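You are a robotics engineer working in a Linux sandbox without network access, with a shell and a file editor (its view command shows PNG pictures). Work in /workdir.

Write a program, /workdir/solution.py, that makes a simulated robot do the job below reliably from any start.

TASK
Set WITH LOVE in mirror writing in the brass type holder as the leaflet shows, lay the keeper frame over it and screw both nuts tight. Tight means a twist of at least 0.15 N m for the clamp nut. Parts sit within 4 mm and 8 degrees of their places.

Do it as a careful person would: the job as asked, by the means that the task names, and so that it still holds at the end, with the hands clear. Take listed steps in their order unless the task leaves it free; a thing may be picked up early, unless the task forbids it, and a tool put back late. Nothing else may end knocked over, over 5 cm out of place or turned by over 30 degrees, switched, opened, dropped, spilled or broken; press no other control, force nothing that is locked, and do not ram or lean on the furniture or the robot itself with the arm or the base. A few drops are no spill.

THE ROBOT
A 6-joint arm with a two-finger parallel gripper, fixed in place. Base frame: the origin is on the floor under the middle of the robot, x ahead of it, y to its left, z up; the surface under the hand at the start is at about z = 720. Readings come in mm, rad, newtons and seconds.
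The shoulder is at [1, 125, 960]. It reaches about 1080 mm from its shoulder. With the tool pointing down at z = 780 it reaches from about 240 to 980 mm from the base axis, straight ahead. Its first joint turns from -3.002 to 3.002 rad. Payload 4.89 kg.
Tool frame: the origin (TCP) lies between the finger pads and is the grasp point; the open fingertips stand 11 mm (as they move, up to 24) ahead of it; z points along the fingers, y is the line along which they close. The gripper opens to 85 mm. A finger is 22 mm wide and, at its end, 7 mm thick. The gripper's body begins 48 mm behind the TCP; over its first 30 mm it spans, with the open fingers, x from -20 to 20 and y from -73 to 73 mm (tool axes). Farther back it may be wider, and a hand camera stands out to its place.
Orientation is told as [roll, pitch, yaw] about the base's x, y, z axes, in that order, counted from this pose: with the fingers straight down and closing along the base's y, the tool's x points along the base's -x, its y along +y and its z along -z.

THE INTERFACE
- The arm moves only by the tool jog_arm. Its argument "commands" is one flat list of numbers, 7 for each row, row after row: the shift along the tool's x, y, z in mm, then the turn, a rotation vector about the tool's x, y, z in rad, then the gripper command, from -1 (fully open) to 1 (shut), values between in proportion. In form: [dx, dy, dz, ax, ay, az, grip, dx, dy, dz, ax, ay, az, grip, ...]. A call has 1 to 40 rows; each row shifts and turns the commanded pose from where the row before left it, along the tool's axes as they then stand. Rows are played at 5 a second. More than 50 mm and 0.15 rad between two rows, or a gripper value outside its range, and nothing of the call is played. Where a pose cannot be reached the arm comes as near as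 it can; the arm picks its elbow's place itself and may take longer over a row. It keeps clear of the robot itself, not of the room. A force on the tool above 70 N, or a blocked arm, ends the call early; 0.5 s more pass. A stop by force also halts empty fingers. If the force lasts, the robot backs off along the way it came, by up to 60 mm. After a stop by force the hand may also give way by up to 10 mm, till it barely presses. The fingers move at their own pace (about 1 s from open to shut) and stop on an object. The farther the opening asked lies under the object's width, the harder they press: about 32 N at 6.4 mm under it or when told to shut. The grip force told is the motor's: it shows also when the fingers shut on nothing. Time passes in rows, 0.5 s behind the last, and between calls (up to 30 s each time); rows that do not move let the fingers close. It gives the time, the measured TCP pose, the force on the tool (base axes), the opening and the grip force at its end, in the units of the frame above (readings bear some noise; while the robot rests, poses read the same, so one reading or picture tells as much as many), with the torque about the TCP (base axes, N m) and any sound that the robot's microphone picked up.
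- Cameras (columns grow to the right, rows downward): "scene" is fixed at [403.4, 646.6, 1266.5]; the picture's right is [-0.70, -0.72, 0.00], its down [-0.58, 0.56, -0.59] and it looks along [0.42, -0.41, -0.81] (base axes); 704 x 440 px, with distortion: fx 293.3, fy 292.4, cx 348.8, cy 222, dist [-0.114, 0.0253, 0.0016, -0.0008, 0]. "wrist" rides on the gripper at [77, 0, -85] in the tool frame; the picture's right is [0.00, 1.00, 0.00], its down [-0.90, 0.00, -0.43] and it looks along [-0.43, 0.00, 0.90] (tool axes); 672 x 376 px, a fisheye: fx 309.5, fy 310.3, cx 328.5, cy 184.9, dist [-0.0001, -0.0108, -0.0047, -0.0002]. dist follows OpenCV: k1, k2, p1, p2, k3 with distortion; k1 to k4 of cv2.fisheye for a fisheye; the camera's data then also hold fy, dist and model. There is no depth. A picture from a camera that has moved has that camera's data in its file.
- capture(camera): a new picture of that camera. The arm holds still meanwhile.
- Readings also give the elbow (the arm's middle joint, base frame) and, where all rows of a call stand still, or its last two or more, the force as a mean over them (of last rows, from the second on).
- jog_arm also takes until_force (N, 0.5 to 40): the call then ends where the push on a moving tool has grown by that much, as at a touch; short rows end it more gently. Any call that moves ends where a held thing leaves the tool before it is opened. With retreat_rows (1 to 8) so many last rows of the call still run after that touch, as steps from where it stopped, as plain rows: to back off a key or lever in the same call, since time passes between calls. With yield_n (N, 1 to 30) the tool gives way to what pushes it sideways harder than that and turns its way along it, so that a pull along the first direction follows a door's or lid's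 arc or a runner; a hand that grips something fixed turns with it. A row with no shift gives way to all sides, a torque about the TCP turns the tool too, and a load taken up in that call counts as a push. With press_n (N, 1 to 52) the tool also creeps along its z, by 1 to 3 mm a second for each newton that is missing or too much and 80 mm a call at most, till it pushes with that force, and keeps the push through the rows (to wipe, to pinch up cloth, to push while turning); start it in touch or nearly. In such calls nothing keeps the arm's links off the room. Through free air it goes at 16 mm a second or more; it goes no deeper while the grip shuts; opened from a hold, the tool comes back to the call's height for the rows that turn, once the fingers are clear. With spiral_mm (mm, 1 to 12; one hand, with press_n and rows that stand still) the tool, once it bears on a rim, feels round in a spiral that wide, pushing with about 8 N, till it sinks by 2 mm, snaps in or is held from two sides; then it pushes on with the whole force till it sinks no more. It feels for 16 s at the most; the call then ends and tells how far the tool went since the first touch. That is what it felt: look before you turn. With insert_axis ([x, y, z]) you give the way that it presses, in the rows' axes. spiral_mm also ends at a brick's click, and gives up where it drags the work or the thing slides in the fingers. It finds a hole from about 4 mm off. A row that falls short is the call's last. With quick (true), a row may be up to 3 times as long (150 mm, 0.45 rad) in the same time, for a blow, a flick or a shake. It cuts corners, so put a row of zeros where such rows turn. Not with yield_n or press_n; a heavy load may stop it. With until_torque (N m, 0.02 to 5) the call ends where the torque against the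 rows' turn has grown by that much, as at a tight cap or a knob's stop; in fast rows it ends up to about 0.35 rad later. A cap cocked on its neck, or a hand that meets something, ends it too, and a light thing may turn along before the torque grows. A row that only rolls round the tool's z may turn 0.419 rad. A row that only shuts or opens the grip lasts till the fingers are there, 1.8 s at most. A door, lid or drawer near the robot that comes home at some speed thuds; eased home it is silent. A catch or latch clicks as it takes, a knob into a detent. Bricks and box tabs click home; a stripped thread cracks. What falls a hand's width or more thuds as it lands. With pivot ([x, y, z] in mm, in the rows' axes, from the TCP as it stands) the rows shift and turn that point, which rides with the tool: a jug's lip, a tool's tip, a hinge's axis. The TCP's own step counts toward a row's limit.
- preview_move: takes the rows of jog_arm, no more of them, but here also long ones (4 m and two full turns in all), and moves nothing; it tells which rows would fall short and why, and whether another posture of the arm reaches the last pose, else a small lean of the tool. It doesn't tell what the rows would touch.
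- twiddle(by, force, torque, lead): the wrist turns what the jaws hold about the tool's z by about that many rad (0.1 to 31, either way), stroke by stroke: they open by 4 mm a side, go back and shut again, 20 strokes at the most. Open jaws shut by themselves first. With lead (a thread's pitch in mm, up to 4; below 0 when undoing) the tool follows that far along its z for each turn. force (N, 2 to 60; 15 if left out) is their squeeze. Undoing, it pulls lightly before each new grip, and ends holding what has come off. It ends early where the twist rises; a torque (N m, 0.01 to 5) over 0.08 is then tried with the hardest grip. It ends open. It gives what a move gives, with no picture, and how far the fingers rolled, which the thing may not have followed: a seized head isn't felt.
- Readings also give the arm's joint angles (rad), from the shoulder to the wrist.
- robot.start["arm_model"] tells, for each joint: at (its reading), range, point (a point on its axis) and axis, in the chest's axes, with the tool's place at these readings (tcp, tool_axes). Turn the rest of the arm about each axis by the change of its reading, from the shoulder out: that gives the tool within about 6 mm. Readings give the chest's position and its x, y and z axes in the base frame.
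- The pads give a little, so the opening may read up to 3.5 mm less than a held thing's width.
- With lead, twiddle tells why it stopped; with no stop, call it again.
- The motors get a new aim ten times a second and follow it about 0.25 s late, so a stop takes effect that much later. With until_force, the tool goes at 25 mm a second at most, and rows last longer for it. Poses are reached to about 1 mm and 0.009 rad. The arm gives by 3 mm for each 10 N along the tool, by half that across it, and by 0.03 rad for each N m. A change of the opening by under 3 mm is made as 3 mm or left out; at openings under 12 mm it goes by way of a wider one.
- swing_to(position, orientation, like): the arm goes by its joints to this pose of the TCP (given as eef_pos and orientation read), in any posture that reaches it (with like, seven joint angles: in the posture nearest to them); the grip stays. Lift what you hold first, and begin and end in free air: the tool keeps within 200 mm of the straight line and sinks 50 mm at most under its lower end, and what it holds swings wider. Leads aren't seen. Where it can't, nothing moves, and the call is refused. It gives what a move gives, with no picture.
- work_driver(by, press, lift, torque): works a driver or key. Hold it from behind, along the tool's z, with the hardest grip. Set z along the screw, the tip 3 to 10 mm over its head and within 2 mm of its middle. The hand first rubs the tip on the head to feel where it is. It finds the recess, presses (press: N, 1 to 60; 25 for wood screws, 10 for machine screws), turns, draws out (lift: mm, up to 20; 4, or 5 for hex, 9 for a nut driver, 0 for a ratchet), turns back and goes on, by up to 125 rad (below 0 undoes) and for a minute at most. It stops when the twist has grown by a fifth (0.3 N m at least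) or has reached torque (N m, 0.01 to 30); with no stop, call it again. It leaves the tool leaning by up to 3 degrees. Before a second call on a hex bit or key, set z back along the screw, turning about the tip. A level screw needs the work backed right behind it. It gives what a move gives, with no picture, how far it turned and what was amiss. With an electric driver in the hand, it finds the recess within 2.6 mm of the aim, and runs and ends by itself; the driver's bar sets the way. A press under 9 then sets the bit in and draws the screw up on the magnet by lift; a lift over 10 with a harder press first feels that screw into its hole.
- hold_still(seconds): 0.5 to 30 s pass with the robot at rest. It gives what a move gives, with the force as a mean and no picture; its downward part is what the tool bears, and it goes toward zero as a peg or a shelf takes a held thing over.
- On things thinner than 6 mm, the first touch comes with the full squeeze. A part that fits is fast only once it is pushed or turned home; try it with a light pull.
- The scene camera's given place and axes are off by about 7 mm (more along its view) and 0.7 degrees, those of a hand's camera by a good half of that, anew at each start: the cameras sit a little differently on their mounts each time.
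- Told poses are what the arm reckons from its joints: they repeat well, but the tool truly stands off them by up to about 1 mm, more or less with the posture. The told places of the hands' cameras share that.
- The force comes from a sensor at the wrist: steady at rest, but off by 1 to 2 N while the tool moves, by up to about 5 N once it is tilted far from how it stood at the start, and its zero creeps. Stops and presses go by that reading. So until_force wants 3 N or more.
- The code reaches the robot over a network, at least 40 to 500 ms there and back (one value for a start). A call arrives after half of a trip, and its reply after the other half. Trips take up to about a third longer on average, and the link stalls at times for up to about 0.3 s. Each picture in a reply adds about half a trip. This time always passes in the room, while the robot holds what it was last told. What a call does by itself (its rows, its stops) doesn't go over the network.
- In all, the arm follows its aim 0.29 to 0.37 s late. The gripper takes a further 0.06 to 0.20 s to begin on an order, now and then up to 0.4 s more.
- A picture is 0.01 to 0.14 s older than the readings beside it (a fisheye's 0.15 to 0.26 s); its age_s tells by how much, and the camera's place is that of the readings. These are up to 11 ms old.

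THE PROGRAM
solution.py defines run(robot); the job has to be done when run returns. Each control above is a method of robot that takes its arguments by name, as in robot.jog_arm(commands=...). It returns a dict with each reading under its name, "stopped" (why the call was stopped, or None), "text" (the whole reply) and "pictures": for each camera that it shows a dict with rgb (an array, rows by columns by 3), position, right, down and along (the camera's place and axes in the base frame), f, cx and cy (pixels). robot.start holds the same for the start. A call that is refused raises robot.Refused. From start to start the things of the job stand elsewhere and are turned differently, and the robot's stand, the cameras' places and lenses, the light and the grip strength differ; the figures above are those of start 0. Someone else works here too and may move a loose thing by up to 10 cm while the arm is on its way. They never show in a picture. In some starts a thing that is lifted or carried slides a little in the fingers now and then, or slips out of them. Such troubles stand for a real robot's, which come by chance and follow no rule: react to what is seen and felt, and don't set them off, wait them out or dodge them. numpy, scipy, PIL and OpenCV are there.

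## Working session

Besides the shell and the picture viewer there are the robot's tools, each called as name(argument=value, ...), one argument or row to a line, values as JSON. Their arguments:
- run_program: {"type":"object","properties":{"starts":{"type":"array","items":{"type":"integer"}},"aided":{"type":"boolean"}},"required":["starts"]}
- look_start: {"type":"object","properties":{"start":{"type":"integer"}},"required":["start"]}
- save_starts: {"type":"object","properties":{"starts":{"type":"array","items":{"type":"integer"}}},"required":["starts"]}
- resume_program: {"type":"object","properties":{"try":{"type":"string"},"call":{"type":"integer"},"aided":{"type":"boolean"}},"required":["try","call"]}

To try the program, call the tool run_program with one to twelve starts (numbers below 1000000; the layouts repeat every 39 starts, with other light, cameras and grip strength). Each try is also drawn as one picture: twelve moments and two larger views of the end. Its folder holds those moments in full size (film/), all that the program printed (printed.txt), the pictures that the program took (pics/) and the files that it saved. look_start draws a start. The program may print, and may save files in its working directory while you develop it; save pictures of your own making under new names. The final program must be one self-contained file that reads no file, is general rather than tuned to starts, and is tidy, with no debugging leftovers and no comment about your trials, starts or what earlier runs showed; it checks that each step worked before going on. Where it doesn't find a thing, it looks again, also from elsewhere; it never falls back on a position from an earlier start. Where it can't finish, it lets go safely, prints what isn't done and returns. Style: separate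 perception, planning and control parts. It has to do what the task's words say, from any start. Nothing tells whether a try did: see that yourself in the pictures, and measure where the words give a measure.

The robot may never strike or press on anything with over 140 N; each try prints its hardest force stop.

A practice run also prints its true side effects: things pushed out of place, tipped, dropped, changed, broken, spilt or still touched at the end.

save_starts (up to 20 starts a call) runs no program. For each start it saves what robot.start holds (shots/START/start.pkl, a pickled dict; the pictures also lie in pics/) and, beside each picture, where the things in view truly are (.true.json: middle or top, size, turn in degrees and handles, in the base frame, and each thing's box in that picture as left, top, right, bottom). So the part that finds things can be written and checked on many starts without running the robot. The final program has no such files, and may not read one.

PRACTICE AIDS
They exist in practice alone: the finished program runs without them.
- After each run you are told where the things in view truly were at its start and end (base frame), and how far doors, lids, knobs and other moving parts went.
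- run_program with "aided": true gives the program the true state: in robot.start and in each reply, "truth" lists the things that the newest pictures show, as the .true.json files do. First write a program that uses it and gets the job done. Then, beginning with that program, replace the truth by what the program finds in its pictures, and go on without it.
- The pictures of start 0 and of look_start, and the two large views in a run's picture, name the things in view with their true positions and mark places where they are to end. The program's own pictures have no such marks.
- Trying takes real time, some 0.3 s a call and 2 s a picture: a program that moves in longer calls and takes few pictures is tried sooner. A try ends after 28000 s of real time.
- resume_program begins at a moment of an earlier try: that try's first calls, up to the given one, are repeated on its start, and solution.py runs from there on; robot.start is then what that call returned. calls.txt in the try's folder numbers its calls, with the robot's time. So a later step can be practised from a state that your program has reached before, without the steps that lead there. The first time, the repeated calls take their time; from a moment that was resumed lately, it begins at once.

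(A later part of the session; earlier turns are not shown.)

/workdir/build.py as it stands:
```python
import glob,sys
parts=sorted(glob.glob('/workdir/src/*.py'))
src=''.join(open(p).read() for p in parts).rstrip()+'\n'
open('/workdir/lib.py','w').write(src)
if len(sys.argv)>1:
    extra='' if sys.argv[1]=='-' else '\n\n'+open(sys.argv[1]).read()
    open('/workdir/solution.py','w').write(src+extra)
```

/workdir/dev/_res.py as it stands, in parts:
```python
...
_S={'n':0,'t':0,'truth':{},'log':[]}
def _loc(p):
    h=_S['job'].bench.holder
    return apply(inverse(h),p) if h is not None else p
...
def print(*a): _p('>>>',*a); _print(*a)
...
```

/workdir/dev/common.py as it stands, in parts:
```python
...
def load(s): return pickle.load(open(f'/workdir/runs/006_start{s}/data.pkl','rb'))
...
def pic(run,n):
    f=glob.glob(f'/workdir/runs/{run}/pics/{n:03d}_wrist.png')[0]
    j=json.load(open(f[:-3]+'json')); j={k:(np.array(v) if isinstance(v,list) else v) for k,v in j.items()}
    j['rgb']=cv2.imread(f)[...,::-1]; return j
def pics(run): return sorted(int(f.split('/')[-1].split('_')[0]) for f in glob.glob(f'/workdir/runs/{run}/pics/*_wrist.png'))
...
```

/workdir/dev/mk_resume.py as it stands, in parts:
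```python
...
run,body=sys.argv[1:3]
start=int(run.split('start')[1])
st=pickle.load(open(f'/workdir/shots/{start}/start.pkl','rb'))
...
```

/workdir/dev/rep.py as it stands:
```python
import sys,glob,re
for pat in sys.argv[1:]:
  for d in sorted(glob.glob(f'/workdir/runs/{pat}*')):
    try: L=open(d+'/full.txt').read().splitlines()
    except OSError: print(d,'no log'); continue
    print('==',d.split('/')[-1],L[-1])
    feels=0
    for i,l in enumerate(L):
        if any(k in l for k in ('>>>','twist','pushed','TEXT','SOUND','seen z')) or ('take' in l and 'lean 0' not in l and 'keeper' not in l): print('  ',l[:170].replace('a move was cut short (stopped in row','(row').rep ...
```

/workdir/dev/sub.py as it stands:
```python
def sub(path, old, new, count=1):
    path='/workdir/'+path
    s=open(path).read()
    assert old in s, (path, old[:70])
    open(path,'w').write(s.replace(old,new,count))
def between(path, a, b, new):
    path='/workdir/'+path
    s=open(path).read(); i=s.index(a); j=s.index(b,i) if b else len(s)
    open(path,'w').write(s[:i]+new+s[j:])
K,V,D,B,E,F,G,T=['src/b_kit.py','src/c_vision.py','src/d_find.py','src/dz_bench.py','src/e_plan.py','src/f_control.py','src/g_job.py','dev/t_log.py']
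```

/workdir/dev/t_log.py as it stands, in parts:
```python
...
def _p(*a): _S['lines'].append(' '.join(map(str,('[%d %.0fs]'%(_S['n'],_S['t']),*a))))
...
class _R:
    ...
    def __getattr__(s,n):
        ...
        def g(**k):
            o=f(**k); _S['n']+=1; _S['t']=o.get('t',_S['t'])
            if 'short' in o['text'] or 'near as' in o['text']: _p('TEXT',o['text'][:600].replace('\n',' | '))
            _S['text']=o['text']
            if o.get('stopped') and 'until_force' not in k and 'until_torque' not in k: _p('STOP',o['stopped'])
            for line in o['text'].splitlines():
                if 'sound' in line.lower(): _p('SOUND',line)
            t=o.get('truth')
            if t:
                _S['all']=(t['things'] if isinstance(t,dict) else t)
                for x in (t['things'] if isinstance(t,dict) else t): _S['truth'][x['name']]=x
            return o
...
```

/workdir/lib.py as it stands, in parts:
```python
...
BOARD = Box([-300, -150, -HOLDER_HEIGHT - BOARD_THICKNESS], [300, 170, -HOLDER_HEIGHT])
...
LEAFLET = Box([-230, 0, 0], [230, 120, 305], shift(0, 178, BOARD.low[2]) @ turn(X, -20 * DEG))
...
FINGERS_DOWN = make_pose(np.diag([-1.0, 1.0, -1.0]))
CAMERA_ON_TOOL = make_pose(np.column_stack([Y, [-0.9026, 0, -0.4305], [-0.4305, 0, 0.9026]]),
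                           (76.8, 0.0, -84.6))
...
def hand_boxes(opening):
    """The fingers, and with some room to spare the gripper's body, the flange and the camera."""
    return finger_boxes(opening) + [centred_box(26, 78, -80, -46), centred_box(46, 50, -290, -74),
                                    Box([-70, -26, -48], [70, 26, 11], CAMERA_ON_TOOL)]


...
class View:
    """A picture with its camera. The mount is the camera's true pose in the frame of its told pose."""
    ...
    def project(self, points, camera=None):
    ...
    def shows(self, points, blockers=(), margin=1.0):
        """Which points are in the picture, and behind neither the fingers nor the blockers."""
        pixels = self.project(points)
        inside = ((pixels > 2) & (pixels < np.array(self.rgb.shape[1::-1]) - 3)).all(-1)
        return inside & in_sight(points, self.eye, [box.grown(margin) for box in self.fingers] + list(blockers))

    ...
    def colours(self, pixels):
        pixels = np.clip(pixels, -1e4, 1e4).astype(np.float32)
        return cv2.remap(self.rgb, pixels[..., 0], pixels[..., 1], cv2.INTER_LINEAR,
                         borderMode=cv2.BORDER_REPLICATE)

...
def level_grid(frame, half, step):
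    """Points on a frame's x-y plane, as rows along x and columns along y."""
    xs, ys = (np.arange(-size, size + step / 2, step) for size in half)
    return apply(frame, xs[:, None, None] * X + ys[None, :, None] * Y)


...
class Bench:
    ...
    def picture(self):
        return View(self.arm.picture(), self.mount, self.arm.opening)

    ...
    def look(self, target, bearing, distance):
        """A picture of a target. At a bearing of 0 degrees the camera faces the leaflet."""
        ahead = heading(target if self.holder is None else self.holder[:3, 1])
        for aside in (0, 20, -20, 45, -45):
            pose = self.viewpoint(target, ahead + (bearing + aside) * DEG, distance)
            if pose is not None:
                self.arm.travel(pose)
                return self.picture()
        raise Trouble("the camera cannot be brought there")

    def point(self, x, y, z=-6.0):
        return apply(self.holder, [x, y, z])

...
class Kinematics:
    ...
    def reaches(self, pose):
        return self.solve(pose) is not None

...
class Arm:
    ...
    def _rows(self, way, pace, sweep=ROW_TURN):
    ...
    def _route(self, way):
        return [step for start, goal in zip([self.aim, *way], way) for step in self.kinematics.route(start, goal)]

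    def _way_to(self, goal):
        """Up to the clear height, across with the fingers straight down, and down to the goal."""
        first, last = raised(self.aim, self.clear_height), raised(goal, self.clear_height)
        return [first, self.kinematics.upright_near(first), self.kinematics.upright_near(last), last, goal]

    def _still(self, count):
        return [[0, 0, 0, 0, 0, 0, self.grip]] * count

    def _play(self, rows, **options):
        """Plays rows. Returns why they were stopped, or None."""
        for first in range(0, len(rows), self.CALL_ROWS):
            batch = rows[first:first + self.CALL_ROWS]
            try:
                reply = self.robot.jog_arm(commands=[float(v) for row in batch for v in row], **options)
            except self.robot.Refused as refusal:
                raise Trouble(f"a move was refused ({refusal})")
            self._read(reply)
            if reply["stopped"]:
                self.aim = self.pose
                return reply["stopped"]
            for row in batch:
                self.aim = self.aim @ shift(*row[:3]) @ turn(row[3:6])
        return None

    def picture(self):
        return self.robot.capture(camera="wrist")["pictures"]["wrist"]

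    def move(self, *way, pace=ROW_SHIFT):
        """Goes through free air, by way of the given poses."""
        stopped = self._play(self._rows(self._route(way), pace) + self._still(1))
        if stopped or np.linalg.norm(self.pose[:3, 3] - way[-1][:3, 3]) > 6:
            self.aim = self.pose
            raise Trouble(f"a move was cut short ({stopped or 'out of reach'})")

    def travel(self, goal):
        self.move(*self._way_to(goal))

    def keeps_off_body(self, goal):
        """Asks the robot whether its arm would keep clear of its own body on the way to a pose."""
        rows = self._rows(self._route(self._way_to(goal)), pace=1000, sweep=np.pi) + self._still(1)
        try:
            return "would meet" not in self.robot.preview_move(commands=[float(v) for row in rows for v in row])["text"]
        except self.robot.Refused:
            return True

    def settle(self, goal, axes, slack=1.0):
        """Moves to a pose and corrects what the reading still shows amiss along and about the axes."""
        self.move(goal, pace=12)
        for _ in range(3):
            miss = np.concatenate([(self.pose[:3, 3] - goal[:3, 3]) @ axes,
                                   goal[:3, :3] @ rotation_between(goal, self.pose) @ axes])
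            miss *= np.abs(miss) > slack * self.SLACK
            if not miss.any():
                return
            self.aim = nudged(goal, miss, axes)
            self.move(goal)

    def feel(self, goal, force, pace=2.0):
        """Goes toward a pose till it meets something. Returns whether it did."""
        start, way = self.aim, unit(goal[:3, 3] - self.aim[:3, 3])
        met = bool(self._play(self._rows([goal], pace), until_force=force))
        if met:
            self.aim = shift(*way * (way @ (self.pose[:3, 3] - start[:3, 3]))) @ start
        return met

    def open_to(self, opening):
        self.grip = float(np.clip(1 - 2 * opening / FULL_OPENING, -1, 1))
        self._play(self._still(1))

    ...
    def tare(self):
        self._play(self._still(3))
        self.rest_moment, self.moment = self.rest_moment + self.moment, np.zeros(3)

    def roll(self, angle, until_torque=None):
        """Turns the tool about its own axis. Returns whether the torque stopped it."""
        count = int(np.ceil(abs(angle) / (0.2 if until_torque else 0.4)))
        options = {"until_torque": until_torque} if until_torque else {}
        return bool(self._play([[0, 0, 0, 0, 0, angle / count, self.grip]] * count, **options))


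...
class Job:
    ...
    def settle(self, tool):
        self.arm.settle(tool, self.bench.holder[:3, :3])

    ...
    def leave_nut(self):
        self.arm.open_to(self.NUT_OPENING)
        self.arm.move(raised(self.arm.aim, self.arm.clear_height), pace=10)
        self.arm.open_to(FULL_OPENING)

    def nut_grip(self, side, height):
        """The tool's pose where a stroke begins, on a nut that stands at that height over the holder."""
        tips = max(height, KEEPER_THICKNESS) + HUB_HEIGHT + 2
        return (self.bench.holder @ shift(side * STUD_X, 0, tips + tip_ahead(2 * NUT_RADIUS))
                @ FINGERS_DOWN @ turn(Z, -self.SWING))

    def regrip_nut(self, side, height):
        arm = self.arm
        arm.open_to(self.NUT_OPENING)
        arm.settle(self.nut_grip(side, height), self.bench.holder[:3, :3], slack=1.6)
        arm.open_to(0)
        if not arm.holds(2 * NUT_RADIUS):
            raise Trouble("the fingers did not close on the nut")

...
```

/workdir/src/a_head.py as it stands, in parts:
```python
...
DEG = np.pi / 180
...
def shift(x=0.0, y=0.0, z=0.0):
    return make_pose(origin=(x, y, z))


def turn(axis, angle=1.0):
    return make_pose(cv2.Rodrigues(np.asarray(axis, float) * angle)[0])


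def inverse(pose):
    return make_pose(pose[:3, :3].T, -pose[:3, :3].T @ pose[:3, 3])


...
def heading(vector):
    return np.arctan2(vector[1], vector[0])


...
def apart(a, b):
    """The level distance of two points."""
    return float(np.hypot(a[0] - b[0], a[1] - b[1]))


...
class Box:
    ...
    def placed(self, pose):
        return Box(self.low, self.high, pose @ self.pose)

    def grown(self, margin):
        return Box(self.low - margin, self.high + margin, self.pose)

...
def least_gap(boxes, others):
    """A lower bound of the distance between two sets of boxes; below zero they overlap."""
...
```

```bash
cd /workdir/dev; cat > _e.py <<'EOF'
from sub import *
between(F,'    def keeps_off_body','    def settle','''    def keeps_off_body(self, goal):
        """Whether the arm would keep clear of the robot's body on its way to a pose. Near that, the robot is asked."""
        if np.hypot(*goal[:2, 3]) > self.BODY_ZONE:
            return True
        rows = self._rows(self._route(self._way_to(goal)), pace=1000, sweep=np.pi) + self._still(1)
        try:
            return "would meet" not in self.robot.preview_move(commands=np.ravel(rows).tolist())["text"]
        except self.robot.Refused:
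            return True

''')
sub(F,'commands=[float(v) for row in batch for v in row]','commands=np.ravel(batch).tolist()')
sub(F,'    SLACK = ','    BODY_ZONE = 680.0\n    SLACK = ')
sub(B,'            if pose is not None:\n                self.arm.travel(pose)','            if pose is not None and self.arm.keeps_off_body(pose):\n                self.arm.travel(pose)')
sub(T,"if 'short' in o['text'] or 'near as' in o['text']: _p('TEXT',o['text'][:600].replace('\\n',' | '))","if 'short' in o['text'] or 'near as' in o['text']: _p('PREVIEW' if n=='preview_move' else 'TEXT',' | '.join(l for l in o['text'].splitlines() if 'short' in l or 'near as' in l)[:200])")
EOF
python3 _e.py; cd ..; python3 build.py dev/t_log.py; rm -rf /tmp/src_033; cp -r src /tmp/src_033
```

```text
(no output)
```

run_program(
  starts=[43,48,50,53,54,55,56,59],
)

```text
start 43: the program ran to its end; ended at 1501 s after 799 calls; force stops 0; side effects: none; picture: runs/033_start43/film.png
truly, at the start (base frame, mm): letter w slug middle [823.0, 328.0, 741.0], turned 63.0 degrees; letter i slug middle [589.0, 360.0, 731.0], turned -132.0 degrees; letter t slug middle [658.0, 303.0, 731.0], turned 145.0 degrees; letter h slug middle [671.0, 446.0, 741.0], turned 54.0 degrees; spacer slug middle [724.0, 345.0, 738.0], turned -58.0 degrees; letter l slug middle [503.0, 502.0, 741.0], turned 115.0 degrees; letter o slug middle [504.0, 626.0, 741.0], turned -72.0 degrees; letter v slug middle [791.0, 226.0, 741.0], turned 38.0 degrees; letter e slug middle [583.0, 476.0, 741.0], turned -26.0 degrees; keeper frame middle [781.0, 569.0, 742.0], turned -45.0 degrees; clamp nut middle [619.0, 675.0, 749.0], turned -45.0 degrees; clamp nut middle [887.0, 407.0, 749.0], turned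 -45.0 degrees
truly, at the end (base frame, mm): letter w slug middle [742.0, 453.0, 749.0], turned -45.0 degrees; letter i slug middle [731.0, 464.0, 749.0], turned -45.0 degrees; letter t slug middle [723.0, 472.0, 749.0], turned -45.0 degrees; letter h slug middle [712.0, 484.0, 749.0], turned -45.0 degrees; spacer slug middle [704.0, 492.0, 746.0], turned 135.0 degrees; letter l slug middle [697.0, 499.0, 749.0], turned -45.0 degrees; letter o slug middle [686.0, 510.0, 749.0], turned -45.0 degrees; letter v slug middle [674.0, 522.0, 749.0], turned -45.0 degrees; letter e slug middle [664.0, 532.0, 749.0], turned -46.0 degrees; keeper frame middle [705.0, 491.0, 746.0], turned -45.0 degrees; clamp nut middle [644.0, 552.0, 756.0], turned 85.0 degrees; clamp nut middle [765.0, 430.0, 756.0], turned -95.0 degrees; letter n slug middle [591.0, 590.0, 741.0], turned -45.0 degrees; type holder middle [704.0, 491.0, 745.0], turned -45.0 degrees; type kit board middle [711.0, 499.0, 733.0], turned -45.0 degrees; letter k slug middle [509.0, 580.0, 741.0], turned -45.0 degrees
Done.

start 48: the program ran to its end; ended at 1886 s after 992 calls; force stops 0; side effects: none; picture: runs/033_start48/film.png
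truly, at the start (base frame, mm): letter w slug middle [485.0, 361.0, 741.0], turned 26.0 degrees; letter i slug middle [423.0, 369.0, 741.0], turned -33.0 degrees; letter t slug middle [450.0, 335.0, 741.0], turned -148.0 degrees; letter h slug middle [280.0, 452.0, 728.0], turned 73.0 degrees; spacer slug middle [638.0, 244.0, 738.0], turned -125.0 degrees; letter l slug middle [234.0, 518.0, 731.0], turned 57.0 degrees; letter o slug middle [445.0, 427.0, 741.0], turned 163.0 degrees; letter v slug middle [528.0, 216.0, 731.0], turned 85.0 degrees; letter e slug middle [368.0, 377.0, 731.0], turned 17.0 degrees; keeper frame middle [569.0, 569.0, 742.0], turned -45.0 degrees; clamp nut middle [406.0, 675.0, 749.0], turned -45.0 degrees; clamp nut middle [675.0, 407.0, 749.0], turned -45.0 degrees
truly, at the end (base frame, mm): letter w slug middle [530.0, 453.0, 749.0], turned -45.0 degrees; letter i slug middle [518.0, 464.0, 749.0], turned -45.0 degrees; letter t slug middle [510.0, 473.0, 749.0], turned -45.0 degrees; letter h slug middle [499.0, 483.0, 749.0], turned 135.0 degrees; spacer slug middle [491.0, 492.0, 746.0], turned -45.0 degrees; letter l slug middle [484.0, 499.0, 749.0], turned -45.0 degrees; letter o slug middle [474.0, 509.0, 749.0], turned 135.0 degrees; letter v slug middle [462.0, 522.0, 749.0], turned -45.0 degrees; letter e slug middle [451.0, 532.0, 749.0], turned -45.0 degrees; keeper frame middle [492.0, 492.0, 746.0], turned -45.0 degrees; clamp nut middle [431.0, 552.0, 756.0], turned 89.0 degrees; clamp nut middle [552.0, 430.0, 756.0], turned 88.0 degrees; letter n slug middle [378.0, 591.0, 741.0], turned -45.0 degrees; type holder middle [491.0, 491.0, 745.0], turned -45.0 degrees; type kit board middle [498.0, 499.0, 733.0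], turned -45.0 degrees; letter k slug middle [297.0, 580.0, 741.0], turned -45.0 degrees
Done.

start 50: the program ran to its end; ended at 1744 s after 862 calls; force stops 0; side effects: none; picture: runs/033_start50/film.png
truly, at the start (base frame, mm): letter w slug middle [380.0, 540.0, 741.0], turned -108.0 degrees; letter i slug middle [706.0, 264.0, 731.0], turned -9.0 degrees; letter t slug middle [388.0, 438.0, 731.0], turned -141.0 degrees; letter h slug middle [299.0, 559.0, 741.0], turned -33.0 degrees; spacer slug middle [733.0, 294.0, 728.0], turned 106.0 degrees; letter l slug middle [467.0, 464.0, 741.0], turned 73.0 degrees; letter o slug middle [417.0, 503.0, 741.0], turned -40.0 degrees; letter v slug middle [540.0, 334.0, 741.0], turned 96.0 degrees; letter e slug middle [486.0, 370.0, 741.0], turned 68.0 degrees; keeper frame middle [605.0, 605.0, 742.0], turned -45.0 degrees; clamp nut middle [442.0, 711.0, 749.0], turned -45.0 degrees; clamp nut middle [711.0, 442.0, 749.0], turned -45.0 degrees
truly, at the end (base frame, mm): letter w slug middle [565.0, 488.0, 749.0], turned -45.0 degrees; letter i slug middle [553.0, 500.0, 749.0], turned -45.0 degrees; letter t slug middle [545.0, 508.0, 749.0], turned -45.0 degrees; letter h slug middle [534.0, 519.0, 749.0], turned 135.0 degrees; spacer slug middle [526.0, 527.0, 746.0], turned 135.0 degrees; letter l slug middle [519.0, 534.0, 749.0], turned -45.0 degrees; letter o slug middle [509.0, 545.0, 749.0], turned 135.0 degrees; letter v slug middle [497.0, 557.0, 749.0], turned -45.0 degrees; letter e slug middle [487.0, 567.0, 749.0], turned -45.0 degrees; keeper frame middle [527.0, 526.0, 746.0], turned -45.0 degrees; clamp nut middle [466.0, 588.0, 756.0], turned 84.0 degrees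; clamp nut middle [587.0, 465.0, 756.0], turned 88.0 degrees; letter n slug middle [414.0, 626.0, 741.0], turned -45.0 degrees; type holder middle [527.0, 527.0, 745.0], turned -45.0 degrees; type kit board middle [534.0, 534.0, 733.0], turned -45.0 degrees; letter k slug middle [332.0, 615.0, 741.0], turned -45.0 degrees
Done.

start 53: the program ran to its end; ended at 1574 s after 806 calls; force stops 0; side effects: none; picture: runs/033_start53/film.png
truly, at the start (base frame, mm): letter w slug middle [610.0, 306.0, 741.0], turned -57.0 degrees; letter i slug middle [830.0, 133.0, 741.0], turned -109.0 degrees; letter t slug middle [644.0, 181.0, 731.0], turned -131.0 degrees; letter h slug middle [583.0, 366.0, 741.0], turned 119.0 degrees; spacer slug middle [629.0, 347.0, 738.0], turned -7.0 degrees; letter l slug middle [402.0, 400.0, 726.0], turned -129.0 degrees; letter o slug middle [530.0, 281.0, 731.0], turned 90.0 degrees; letter v slug middle [751.0, 204.0, 741.0], turned 52.0 degrees; letter e slug middle [724.0, 147.0, 741.0], turned -94.0 degrees; keeper frame middle [746.0, 463.0, 742.0], turned -45.0 degrees; clamp nut middle [583.0, 569.0, 749.0], turned -45.0 degrees; clamp nut middle [852.0, 301.0, 749.0], turned -45.0 degrees
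truly, at the end (base frame, mm): letter w slug middle [707.0, 348.0, 749.0], turned -45.0 degrees; letter i slug middle [696.0, 359.0, 749.0], turned 135.0 degrees; letter t slug middle [688.0, 367.0, 749.0], turned -45.0 degrees; letter h slug middle [677.0, 378.0, 749.0], turned -45.0 degrees; spacer slug middle [668.0, 387.0, 746.0], turned -45.0 degrees; letter l slug middle [662.0, 394.0, 749.0], turned -45.0 degrees; letter o slug middle [651.0, 404.0, 749.0], turned -45.0 degrees; letter v slug middle [639.0, 416.0, 749.0], turned -45.0 degrees; letter e slug middle [629.0, 426.0, 749.0], turned -45.0 degrees; keeper frame middle [669.0, 386.0, 746.0], turned -45.0 degrees; clamp nut middle [608.0, 447.0, 756.0], turned 88.0 degrees; clamp nut middle [730.0, 325.0, 756.0], turned 81.0 degrees; letter n slug middle [555.0, 485.0, 741.0], turned -45.0 degrees; type holder middle [669.0, 386.0, 745.0], turned -45.0 degrees; type kit board middle [675.0, 393.0, 733.0], turned -45.0 degrees; letter k slug middle [474.0, 474.0, 741.0], turned -45.0 degrees
Done.

start 54: the program ran to its end; ended at 1391 s after 784 calls; force stops 0; side effects: none; picture: runs/033_start54/film.png
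truly, at the start (base frame, mm): letter w slug middle [755.0, 311.0, 741.0], turned -98.0 degrees; letter i slug middle [522.0, 494.0, 741.0], turned -89.0 degrees; letter t slug middle [486.0, 695.0, 741.0], turned 179.0 degrees; letter h slug middle [457.0, 492.0, 731.0], turned 173.0 degrees; spacer slug middle [660.0, 292.0, 728.0], turned 59.0 degrees; letter l slug middle [614.0, 485.0, 741.0], turned -111.0 degrees; letter o slug middle [432.0, 735.0, 731.0], turned -68.0 degrees; letter v slug middle [679.0, 340.0, 741.0], turned -178.0 degrees; letter e slug middle [843.0, 333.0, 741.0], turned 105.0 degrees; keeper frame middle [746.0, 605.0, 742.0], turned -45.0 degrees; clamp nut middle [583.0, 711.0, 749.0], turned -45.0 degrees; clamp nut middle [852.0, 442.0, 749.0], turned -45.0 degrees
truly, at the end (base frame, mm): letter w slug middle [706.0, 488.0, 749.0], turned -45.0 degrees; letter i slug middle [695.0, 500.0, 749.0], turned -45.0 degrees; letter t slug middle [687.0, 508.0, 749.0], turned -45.0 degrees; letter h slug middle [676.0, 519.0, 749.0], turned 135.0 degrees; spacer slug middle [667.0, 527.0, 746.0], turned -45.0 degrees; letter l slug middle [661.0, 534.0, 749.0], turned -45.0 degrees; letter o slug middle [650.0, 545.0, 749.0], turned -45.0 degrees; letter v slug middle [638.0, 557.0, 749.0], turned -45.0 degrees; letter e slug middle [628.0, 567.0, 749.0], turned -45.0 degrees; keeper frame middle [668.0, 527.0, 746.0], turned -45.0 degrees; clamp nut middle [607.0, 587.0, 756.0], turned 81.0 degrees; clamp nut middle [729.0, 466.0, 756.0], turned 88.0 degrees; letter n slug middle [555.0, 626.0, 741.0], turned -45.0 degrees; type holder middle [668.0, 527.0, 745.0], turned -45.0 degrees; type kit board middle [675.0, 534.0,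 733.0], turned -45.0 degrees; letter k slug middle [474.0, 615.0, 741.0], turned -45.0 degrees
Done.

start 55: the program ran to its end; ended at 1556 s after 866 calls; force stops 0; side effects: none; picture: runs/033_start55/film.png
truly, at the start (base frame, mm): letter w slug middle [675.0, 368.0, 741.0], turned 89.0 degrees; letter i slug middle [590.0, 400.0, 741.0], turned 133.0 degrees; letter t slug middle [714.0, 231.0, 741.0], turned 96.0 degrees; letter h slug middle [440.0, 610.0, 731.0], turned -12.0 degrees; spacer slug middle [862.0, 197.0, 738.0], turned -64.0 degrees; letter l slug middle [589.0, 329.0, 741.0], turned 123.0 degrees; letter o slug middle [513.0, 572.0, 741.0], turned -106.0 degrees; letter v slug middle [646.0, 275.0, 741.0], turned -135.0 degrees; letter e slug middle [700.0, 331.0, 741.0], turned -27.0 degrees; keeper frame middle [781.0, 499.0, 742.0], turned -45.0 degrees; clamp nut middle [619.0, 605.0, 749.0], turned -45.0 degrees; clamp nut middle [887.0, 336.0, 749.0], turned -45.0 degrees; letter k slug middle [509.0, 509.0, 741.0], turned -45.0 degrees
truly, at the end (base frame, mm): letter w slug middle [742.0, 382.0, 749.0], turned -45.0 degrees; letter i slug middle [730.0, 393.0, 749.0], turned -45.0 degrees; letter t slug middle [722.0, 401.0, 749.0], turned -45.0 degrees; letter h slug middle [711.0, 412.0, 749.0], turned -45.0 degrees; spacer slug middle [703.0, 421.0, 746.0], turned 135.0 degrees; letter l slug middle [696.0, 427.0, 749.0], turned -45.0 degrees; letter o slug middle [686.0, 438.0, 749.0], turned 135.0 degrees; letter v slug middle [674.0, 450.0, 749.0], turned -45.0 degrees; letter e slug middle [663.0, 460.0, 749.0], turned -45.0 degrees; keeper frame middle [704.0, 420.0, 746.0], turned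 -45.0 degrees; clamp nut middle [643.0, 481.0, 756.0], turned 83.0 degrees; clamp nut middle [764.0, 359.0, 756.0], turned 87.0 degrees; letter n slug middle [590.0, 520.0, 741.0], turned -45.0 degrees; letter k slug middle [509.0, 509.0, 741.0], turned -45.0 degrees; type holder middle [704.0, 420.0, 745.0], turned -45.0 degrees; type kit board middle [711.0, 428.0, 733.0], turned -45.0 degrees
Could not yet set the line of type: the fingers did not close on the letter T.
Could not yet set the line of type: a move was cut short (stopped in row 6: the held thing left the tool; the commanded pose is now the measured one).
Done.

start 56: the program ran to its end; ended at 1976 s after 1164 calls; force stops 0; side effects: none; picture: runs/033_start56/film.png
truly, at the start (base frame, mm): letter w slug middle [706.0, 152.0, 741.0], turned -132.0 degrees; letter i slug middle [546.0, 330.0, 741.0], turned 51.0 degrees; letter t slug middle [674.0, 252.0, 741.0], turned 36.0 degrees; letter h slug middle [324.0, 410.0, 728.0], turned 38.0 degrees; spacer slug middle [770.0, 151.0, 738.0], turned 82.0 degrees; letter l slug middle [344.0, 472.0, 741.0], turned 49.0 degrees; letter o slug middle [384.0, 359.0, 731.0], turned 94.0 degrees; letter v slug middle [542.0, 238.0, 741.0], turned 174.0 degrees; letter e slug middle [666.0, 183.0, 741.0], turned -108.0 degrees; keeper frame middle [675.0, 463.0, 742.0], turned -45.0 degrees; clamp nut middle [512.0, 569.0, 749.0], turned -45.0 degrees; clamp nut middle [781.0, 301.0, 749.0], turned -45.0 degrees; letter k slug middle [403.0, 474.0, 741.0], turned -45.0 degrees; type holder middle [597.0, 386.0, 745.0], turned -45.0 degrees; letter n slug middle [484.0, 485.0, 741.0], turned -45.0 degrees; type kit board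 middle [604.0, 393.0, 733.0], turned -45.0 degrees
truly, at the end (base frame, mm): letter w slug middle [636.0, 347.0, 749.0], turned -45.0 degrees; letter i slug middle [625.0, 359.0, 749.0], turned 135.0 degrees; letter t slug middle [616.0, 367.0, 749.0], turned -45.0 degrees; letter h slug middle [605.0, 378.0, 749.0], turned -45.0 degrees; spacer slug middle [597.0, 386.0, 746.0], turned 135.0 degrees; letter l slug middle [590.0, 393.0, 749.0], turned -45.0 degrees; letter o slug middle [580.0, 404.0, 749.0], turned 135.0 degrees; letter v slug middle [568.0, 416.0, 749.0], turned -45.0 degrees; letter e slug middle [558.0, 426.0, 749.0], turned -45.0 degrees; keeper frame middle [598.0, 386.0, 746.0], turned -45.0 degrees; clamp nut middle [537.0, 446.0, 756.0], turned 83.0 degrees; clamp nut middle [658.0, 324.0, 756.0], turned 83.0 degrees; letter n slug middle [484.0, 485.0, 741.0], turned -45.0 degrees; letter k slug middle [403.0, 474.0, 741.0], turned -45.0 degrees; type holder middle [598.0, 385.0, 745.0], turned -45.0 degrees; type kit board middle [604.0, 393.0, 733.0], turned -45.0 degrees
Could not yet set the line of type: a move was cut short (stopped in row 4: the held thing left the tool; the commanded pose is now the measured one).
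Could not yet set the line of type: a move was cut short (stopped in row 7: the held thing left the tool; the commanded pose is now the measured one).
Could not yet set the line of type: a move was cut short (stopped in row 14: the held thing left the tool; the commanded pose is now the measured one).
Could not yet set the line of type: a move was cut short (stopped in row 5: the held thing left the tool; the commanded pose is now the measured one).
Done.

start 59: the program ran to its end; ended at 1378 s after 830 calls; force stops 0; side effects: none; picture: runs/033_start59/film.png
truly, at the start (base frame, mm): letter w slug middle [754.0, 231.0, 741.0], turned 9.0 degrees; letter i slug middle [688.0, 203.0, 741.0], turned 78.0 degrees; letter t slug middle [581.0, 325.0, 741.0], turned -50.0 degrees; letter h slug middle [502.0, 454.0, 741.0], turned 22.0 degrees; spacer slug middle [467.0, 349.0, 728.0], turned 151.0 degrees; letter l slug middle [477.0, 396.0, 741.0], turned 127.0 degrees; letter o slug middle [344.0, 569.0, 741.0], turned -9.0 degrees; letter v slug middle [508.0, 336.0, 741.0], turned 108.0 degrees; letter e slug middle [735.0, 296.0, 741.0], turned 105.0 degrees; keeper frame middle [675.0, 534.0, 742.0], turned -45.0 degrees; clamp nut middle [513.0, 640.0, 749.0], turned -45.0 degrees; clamp nut middle [781.0, 371.0, 749.0], turned -45.0 degrees; letter k slug middle [403.0, 544.0, 741.0], turned -45.0 degrees; letter n slug middle [484.0, 555.0, 741.0], turned -45.0 degrees; type holder middle [598.0, 456.0, 745.0], turned -45.0 degrees; type kit board middle [605.0, 463.0, 733.0], turned -45.0 degrees
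truly, at the end (base frame, mm): letter w slug middle [636.0, 418.0, 749.0], turned -45.0 degrees; letter i slug middle [625.0, 429.0, 749.0], turned 135.0 degrees; letter t slug middle [617.0, 437.0, 749.0], turned -45.0 degrees; letter h slug middle [606.0, 449.0, 749.0], turned 135.0 degrees; spacer slug middle [598.0, 457.0, 746.0], turned -45.0 degrees; letter l slug middle [591.0, 464.0, 749.0], turned -45.0 degrees; letter o slug middle [580.0, 474.0, 749.0], turned 135.0 degrees; letter v slug middle [568.0, 486.0, 749.0], turned -45.0 degrees; letter e slug middle [558.0, 497.0, 749.0], turned -45.0 degrees; keeper frame middle [599.0, 456.0, 746.0], turned -45.0 degrees; clamp nut middle [537.0, 517.0, 756.0], turned 85.0 degrees; clamp nut middle [659.0, 395.0, 756.0], turned 85.0 degrees; letter n slug middle [484.0, 555.0, 741.0], turned -45.0 degrees; type holder middle [598.0, 456.0, 745.0], turned -45.0 degrees; type kit board middle [605.0, 463.0, 733.0], turned -45.0 degrees; letter k slug middle [403.0, 545.0, 741.0], turned -45.0 degrees
Done.
```

```bash
cd /workdir; python3 dev/rep.py 033 | grep -v "seen z" | cut -c1-130; grep -h PREVIEW runs/033*/full.txt | cut -c1-140 | head
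```

```text
== 033_start43 [799 1501s] cpu 65
   [360 707s]   take 'nut' lean 8 open 34 span 21.6
   [555 1064s]   twist 0.285, F 35 [86.  -0.1 36.5]
   [569 1082s]   twist 0.325, F 35 [86.2  0.  36.4]
   [789 1485s]   twist 0.300, F 35 [-85.8   0.2  36.2]
   [799 1501s] >>> Done.
== 033_start48 [992 1886s] cpu 74
   [176 342s]   take 'H' lean 36 open 32.0 span 20.0
   [620 1233s]   twist 0.155, F 22 [86.2 -0.1 35.7]
   [643 1264s]   twist 0.240, F 22 [85.4 -0.1 36.4]
   [666 1296s]   twist 0.230, F 22 [85.7 -0.2 35.9]
   [689 1328s]   twist 0.275, F 22 [85.9 -0.5 35.7]
   [912 1769s]   twist 0.145, F 22 [-86.   -0.3  35.9]
   [935 1801s]   twist 0.245, F 22 [-86.1  -0.1  35.8]
   [958 1833s]   twist 0.255, F 22 [-86.2   0.   35.8]
   [982 1867s]   twist 0.275, F 22 [-85.8   0.   35.8]
   [992 1886s] >>> Done.
== 033_start50 [862 1744s] cpu 60
   [564 1176s]   twist 0.295, F 26 [85.7 -0.3 36.6]
   [780 1621s]   twist 0.150, F 26 [-86.1   0.1  36.2]
   [804 1655s]   twist 0.240, F 26 [-86.1   0.3  36.5]
   [828 1690s]   twist 0.255, F 26 [-85.8   0.4  36.1]
   [852 1724s]   twist 0.285, F 26 [-85.9   0.4  36.5]
   [862 1744s] >>> Done.
== 033_start53 [806 1574s] cpu 71
   [224 445s]   take 'L' lean 54 open 32.0 span 20.0
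   [584 1155s]   twist 0.315, F 39 [86.  -0.2 36.1]
   [796 1557s]   twist 0.320, F 39 [-86.2  -0.4  36.3]
   [806 1574s] >>> Done.
== 033_start54 [784 1390s] cpu 66
   [557 1001s]   twist 0.300, F 43 [85.8  0.1 36. ]
   [774 1375s]   twist 0.335, F 43 [-85.9   0.1  36. ]
   [784 1390s] >>> Done.
== 033_start55 [866 1556s] cpu 76
   [129 261s] >>> Could not yet set the line of type: the fingers did not close on the letter T.
   [283 545s] >>> Could not yet set the line of type: (row 6: the held thing left the tool).
   [619 1131s]   twist 0.290, F 31 [86.  -0.4 36.7]
   [834 1505s]   twist 0.270, F 31 [-86.3   0.3  35.6]
   [846 1520s]   twist 0.310, F 31 [-86.5   0.   35.9]
   [866 1556s] >>> Done.
== 033_start56 [1164 1976s] cpu 127
   [75 142s] >>> Could not yet set the line of type: (row 4: the held thing left the tool).
   [192 290s]   take 'W' lean 30 open 35.0 span 23.0
   [308 502s]   take 'H' lean 36 open 32.0 span 20.0
   [367 625s] >>> Could not yet set the line of type: (row 7: the held thing left the tool).
   [397 683s]   take ' ' lean 54 open 32.0 span 20.0
   [485 853s] >>> Could not yet set the line of type: (row 14: the held thing left the tool).
   [544 937s] >>> Could not yet set the line of type: (row 5: the held thing left the tool).
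   [584 996s]   take 'V' lean 54 open 32.0 span 20.0
   [891 1535s]   twist 0.290, F 32 [86.3 -0.4 36. ]
   [905 1552s]   twist 0.310, F 31 [86.1 -0.2 36.4]
   [1120 1914s]   twist 0.285, F 32 [-86.3   0.2  35.7]
   [1142 1939s]   twist 0.295, F 32 [-86.3   0.6  36.6]
   [1164 1976s] >>> Done.
== 033_start59 [830 1378s] cpu 64
   [576 945s]   twist 0.270, F 32 [86.2 -0.9 35.5]
   [588 960s]   twist 0.325, F 32 [85.6 -0.5 36.5]
   [820 1363s]   twist 0.305, F 32 [-86.2  -0.4  36.5]
   [830 1378s] >>> Done.
[174 342s] PREVIEW would fall short: row 4, 5 (row 4: the arm would meet the robot's body; short by 46.0 mm and 0.0 rad; no clear posture re
```

View /workdir/runs/033_start59/film.png

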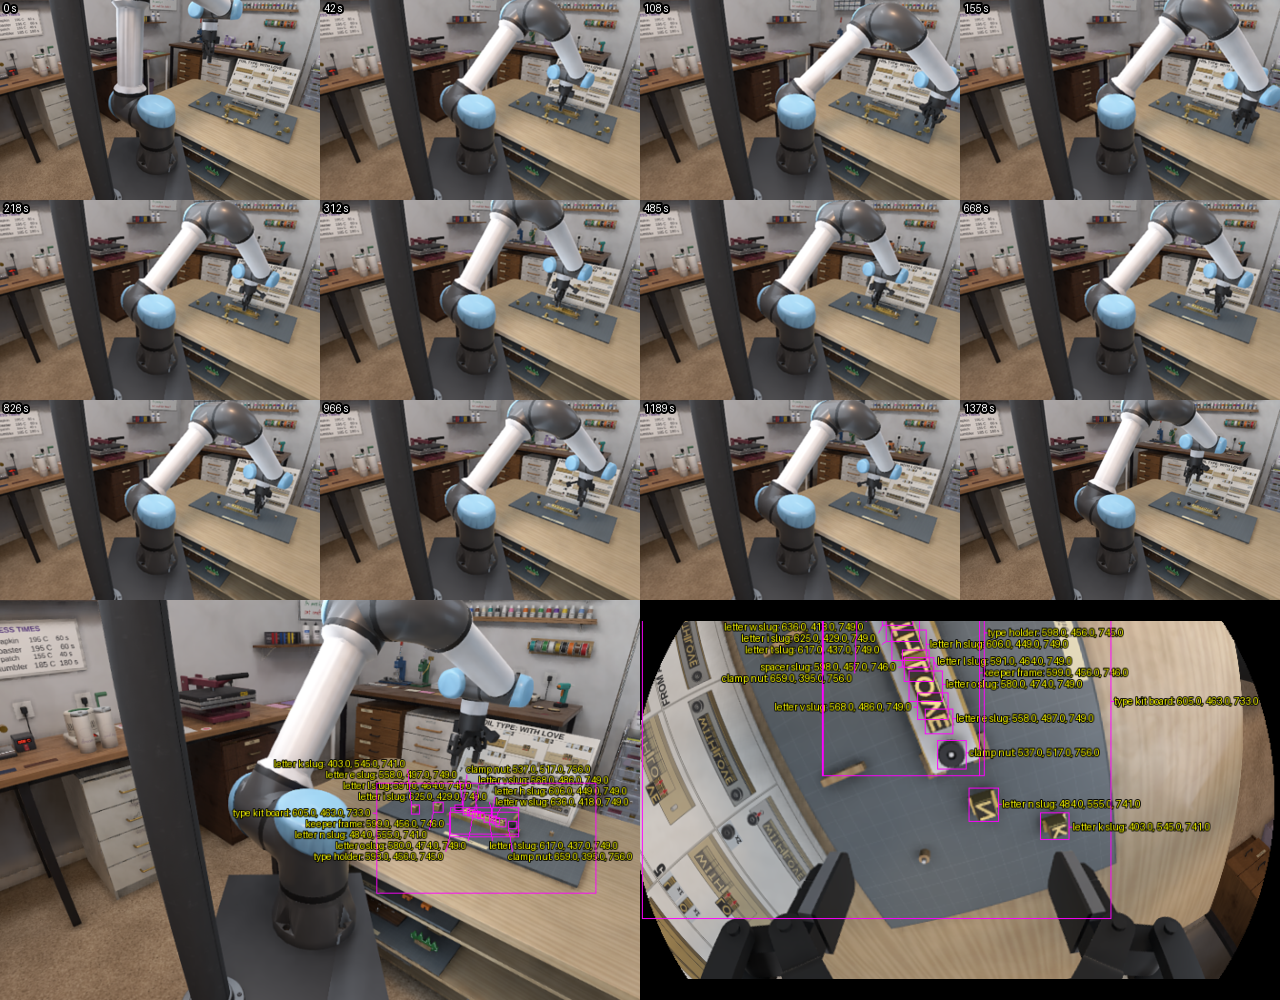

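```bash
cd /workdir/dev; cat > _b.py <<'EOF'
def body(job):
    b=job.bench; arm=job.arm
    arm.open_to(85)
    for br in (0,180):
        b.look(b.point(0,0,8),br,150)
    for x in (-110,110):
        for z in (90,210):
            t=b.holder@shift(x,178+z*0.364,z-23)
            cam=t@turn(X,-115*DEG)@shift(z=-230)
            tool=cam@inverse(CAMERA_ON_TOOL)
            _p(_loc(tool[:3,3]),arm.kinematics.reaches(tool),least_gap([q.placed(tool) for q in hand_boxes(85)],[LEAFLET.placed(b.holder),BOARD.grown(35).placed(b.holder)]))
EOF
ls ../runs | head -20 | tr '\n' ' '; ls ../pics | head; ls ../runs/001*/pics ../runs/002*/pics | head -40 | tr '\n' ' '
```

```text
002_start1 004_start0 005_start0 006_start12 006_start13 006_start18 006_start19 006_start21 006_start23 006_start32 006_start33 006_start34 006_start35 006_start5 006_start6 009_start0 010_start0 011_start0 012_start0 013_start1 ../runs/002_start1/pics: 000_scene.json 000_scene.png 000_wrist.json 000_wrist.png ls: cannot access '../runs/001*/pics': No such file or directory
```

```bash
cd /workdir/dev; cat > _b.py <<'EOF'
def body(job):
    b=job.bench; arm=job.arm
    arm.open_to(85)
    for br in (0,180):
        b.look(b.point(0,0,8),br,150)
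    arm.clear_height+=150
    up=turn(Z,heading(b.holder[:3,1]))@FINGERS_DOWN@shift(*-250*CAMERA_ON_TOOL[:3,2]-CAMERA_ON_TOOL[:3,3])
    for x in (-110,110):
        for z in (90,210):
            tool=shift(*b.point(x,178+z*0.364,z-23))@turn(b.holder[:3,0],40*DEG)@up
            g=least_gap([q.placed(tool) for q in hand_boxes(85)],[LEAFLET.placed(b.holder),BOARD.grown(35).placed(b.holder)])
            _p(_loc(tool[:3,3]),arm.kinematics.reaches(tool),g)
            if g>20 and arm.kinematics.reaches(tool):
                arm.move(shift(z=0)@tool); b.picture()
EOF
python3 mk_resume.py 033_start56 _b.py 2>&1 | tail -1; ls ../shots/56 2>&1; sed -i "s#start=int(run.split('start')\[1\])#start=int(run.split('start')[1]); import os; start=start if os.path.exists(f'/workdir/shots/{start}') else start%39#" mk_resume.py; python3 mk_resume.py 033_start59 _b.py
```

```text
FileNotFoundError: [Errno 2] No such file or directory: '/workdir/shots/56/start.pkl'
ls: cannot access '../shots/56': No such file or directory
```

resume_program(
  try="033_start59",
  call=830,
)

```text
start 59: the program ran to its end; ended at 1399 s after 13 calls; force stops 0; side effects: none; picture: runs/034_start59/film.png
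truly, at the start (base frame, mm): letter w slug middle [754.0, 231.0, 741.0], turned 9.0 degrees; letter i slug middle [688.0, 203.0, 741.0], turned 78.0 degrees; letter t slug middle [581.0, 325.0, 741.0], turned -50.0 degrees; letter h slug middle [502.0, 454.0, 741.0], turned 22.0 degrees; spacer slug middle [467.0, 349.0, 728.0], turned 151.0 degrees; letter l slug middle [477.0, 396.0, 741.0], turned 127.0 degrees; letter o slug middle [344.0, 569.0, 741.0], turned -9.0 degrees; letter v slug middle [508.0, 336.0, 741.0], turned 108.0 degrees; letter e slug middle [735.0, 296.0, 741.0], turned 105.0 degrees; keeper frame middle [675.0, 534.0, 742.0], turned -45.0 degrees; clamp nut middle [513.0, 640.0, 749.0], turned -45.0 degrees; clamp nut middle [781.0, 371.0, 749.0], turned -45.0 degrees; letter k slug middle [403.0, 544.0, 741.0], turned -45.0 degrees; letter n slug middle [484.0, 555.0, 741.0], turned -45.0 degrees; type holder middle [598.0, 456.0, 745.0], turned -45.0 degrees; type kit board middle [605.0, 463.0, 733.0], turned -45.0 degrees
truly, at the end (base frame, mm): letter w slug middle [636.0, 418.0, 749.0], turned -45.0 degrees; letter i slug middle [625.0, 429.0, 749.0], turned 135.0 degrees; letter t slug middle [617.0, 437.0, 749.0], turned -45.0 degrees; letter h slug middle [606.0, 449.0, 749.0], turned 135.0 degrees; letter l slug middle [591.0, 464.0, 749.0], turned -45.0 degrees; letter o slug middle [580.0, 474.0, 749.0], turned 135.0 degrees; letter v slug middle [568.0, 486.0, 749.0], turned -45.0 degrees; letter e slug middle [558.0, 497.0, 749.0], turned -45.0 degrees; keeper frame middle [599.0, 456.0, 746.0], turned -45.0 degrees; clamp nut middle [537.0, 517.0, 756.0], turned 85.0 degrees; clamp nut middle [659.0, 395.0, 756.0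], turned 85.0 degrees; foil type leaflet middle [809.0, 647.0, 853.0], turned -46.0 degrees; type holder middle [598.0, 456.0, 745.0], turned -45.0 degrees; type kit board middle [605.0, 463.0, 733.0], turned -45.0 degrees; letter n slug middle [484.0, 555.0, 741.0], turned -45.0 degrees
```

```bash
cd /workdir/dev; cat ../runs/034_start59/full.txt; python3 - <<'EOF'
from common import *
r='034_start59'; P=pics(r); print(P)
L=pickle.load(open('/workdir/runs/033_start59/log.pkl','rb'))[-1]; H,M=L['holder'],L['mount']
V=[View(pic(r,n),M,85) for n in P][-6:]
F=H@LEAFLET.pose@turn(X,np.pi/2)@shift(0,152)
G=level_grid(F,(235,155),0.36)
best=np.full(G.shape[:2],1e9); out=np.zeros(G.shape[:2]+(3,))
for v in V[2:]:
    px=v.project(G); d=np.linalg.norm(px-[336,150],axis=-1)+1e4*~v.shows(G,margin=6)
    m=d<best; out[m]=v.colours(px)[m]; best[m]=d[m]
im=out.transpose(1,0,2)[::-1,:,::-1].astype(np.uint8)
S=[cv2.resize(v.rgb[110:260,180:490,::-1].astype(np.uint8),None,fx=2.1,fy=2.1,interpolation=cv2.INTER_CUBIC) for v in V[:2]]
row=np.hstack(S); row=cv2.copyMakeBorder(row,0,0,0,max(0,im.shape[1]-row.shape[1]),0)[:,:im.shape[1]]
cv2.imwrite('/workdir/v.png',np.vstack([im,row]))
EOF
```

```text
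[5 1388s] [-110.    96.5  155.2] True 117.89272790542024
[7 1394s] [-110.   140.2  275.2] True 122.7063664978666
[9 1395s] [110.   96.5 155.2] True 117.89272790542024
[11 1397s] [110.  140.2 275.2] True 122.70636649786665
[13 1399s] cpu 0[893, 896, 898, 900, 902, 904]
```

View /workdir/v.png

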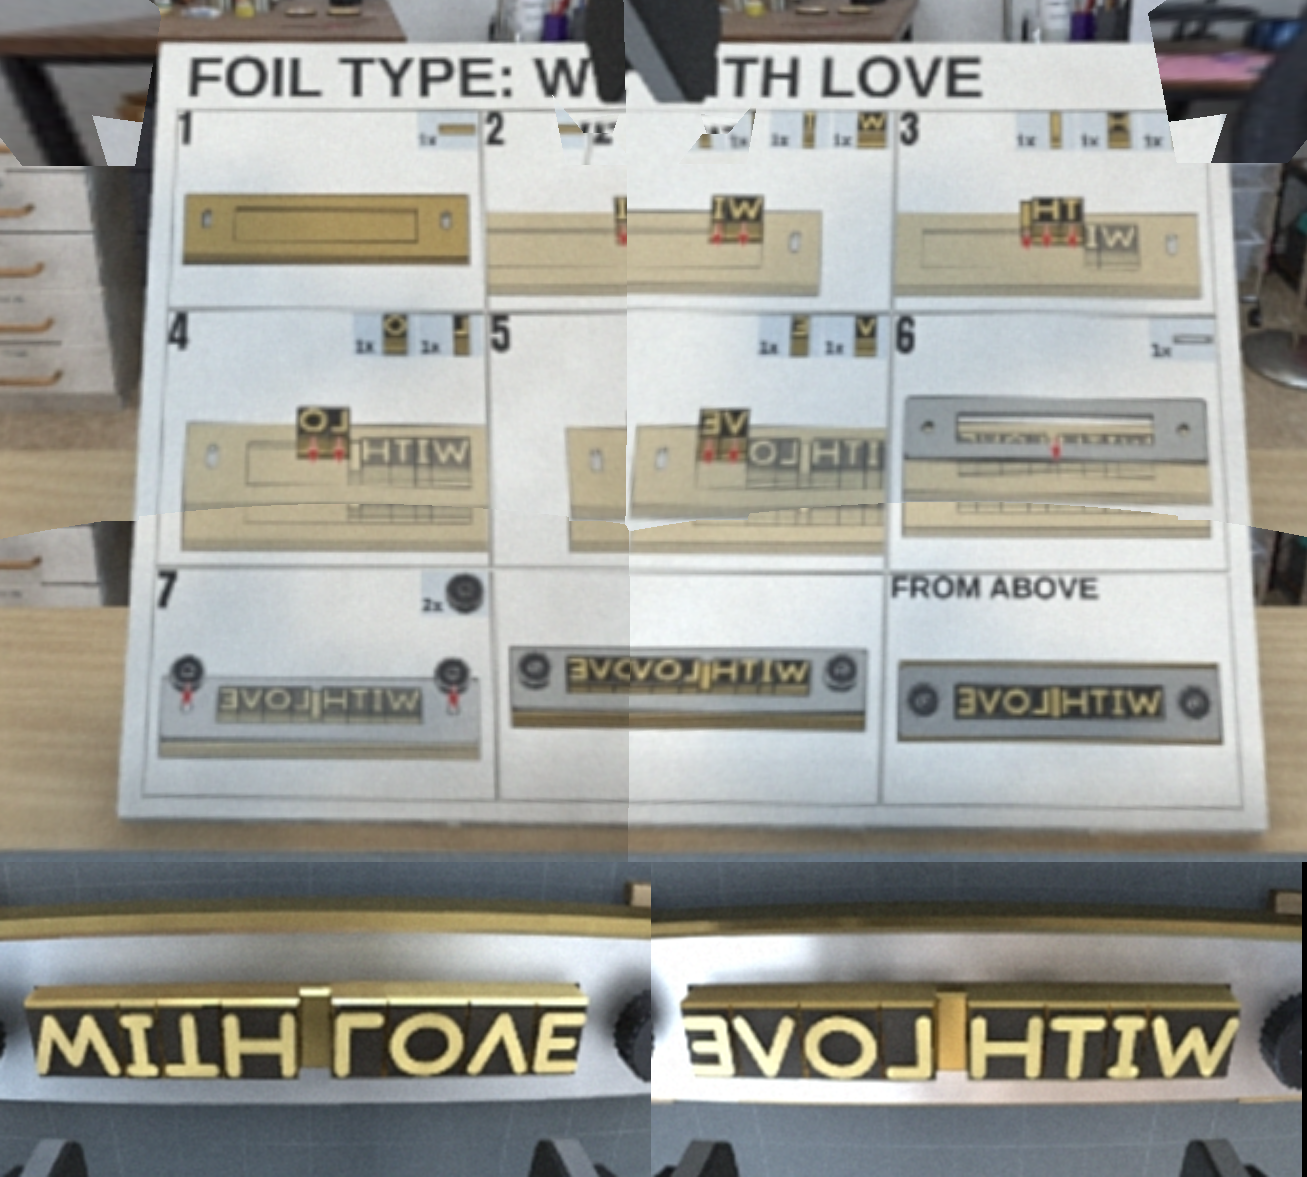

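```bash
cd /workdir/dev; cat > _b.py <<'EOF'
def body(job):
    b=job.bench; arm=job.arm
    def yaw(side):
        job.robot.capture(camera='wrist'); job.robot.capture(camera='scene')
        T=[t for t in _S.get('all',[]) if t['name']=='clamp nut' and apart(t['centre'],b.point(side*86,0))<10]
        return [(t['yaw'],t['centre'][2]) for t in T]
    for side in (1,-1):
        arm.open_to(28); arm.travel(shift(z=14)@job.nut_grip(side,5)); job.settle(arm.aim); arm.feel(job.nut_grip(side,5),6)
        job.regrip_nut(side,5); arm.tare(); _p(side,'start',yaw(side),arm.squeeze)
        for i in range(9):
            arm.roll(0.04); _p('  roll %.1f deg torque %.3f'%((i+1)*0.04/DEG,arm.moment[2]),yaw(side))
        job.leave_nut()
EOF
python3 mk_resume.py 030_start44 _b.py
```

```text
(no output)
```

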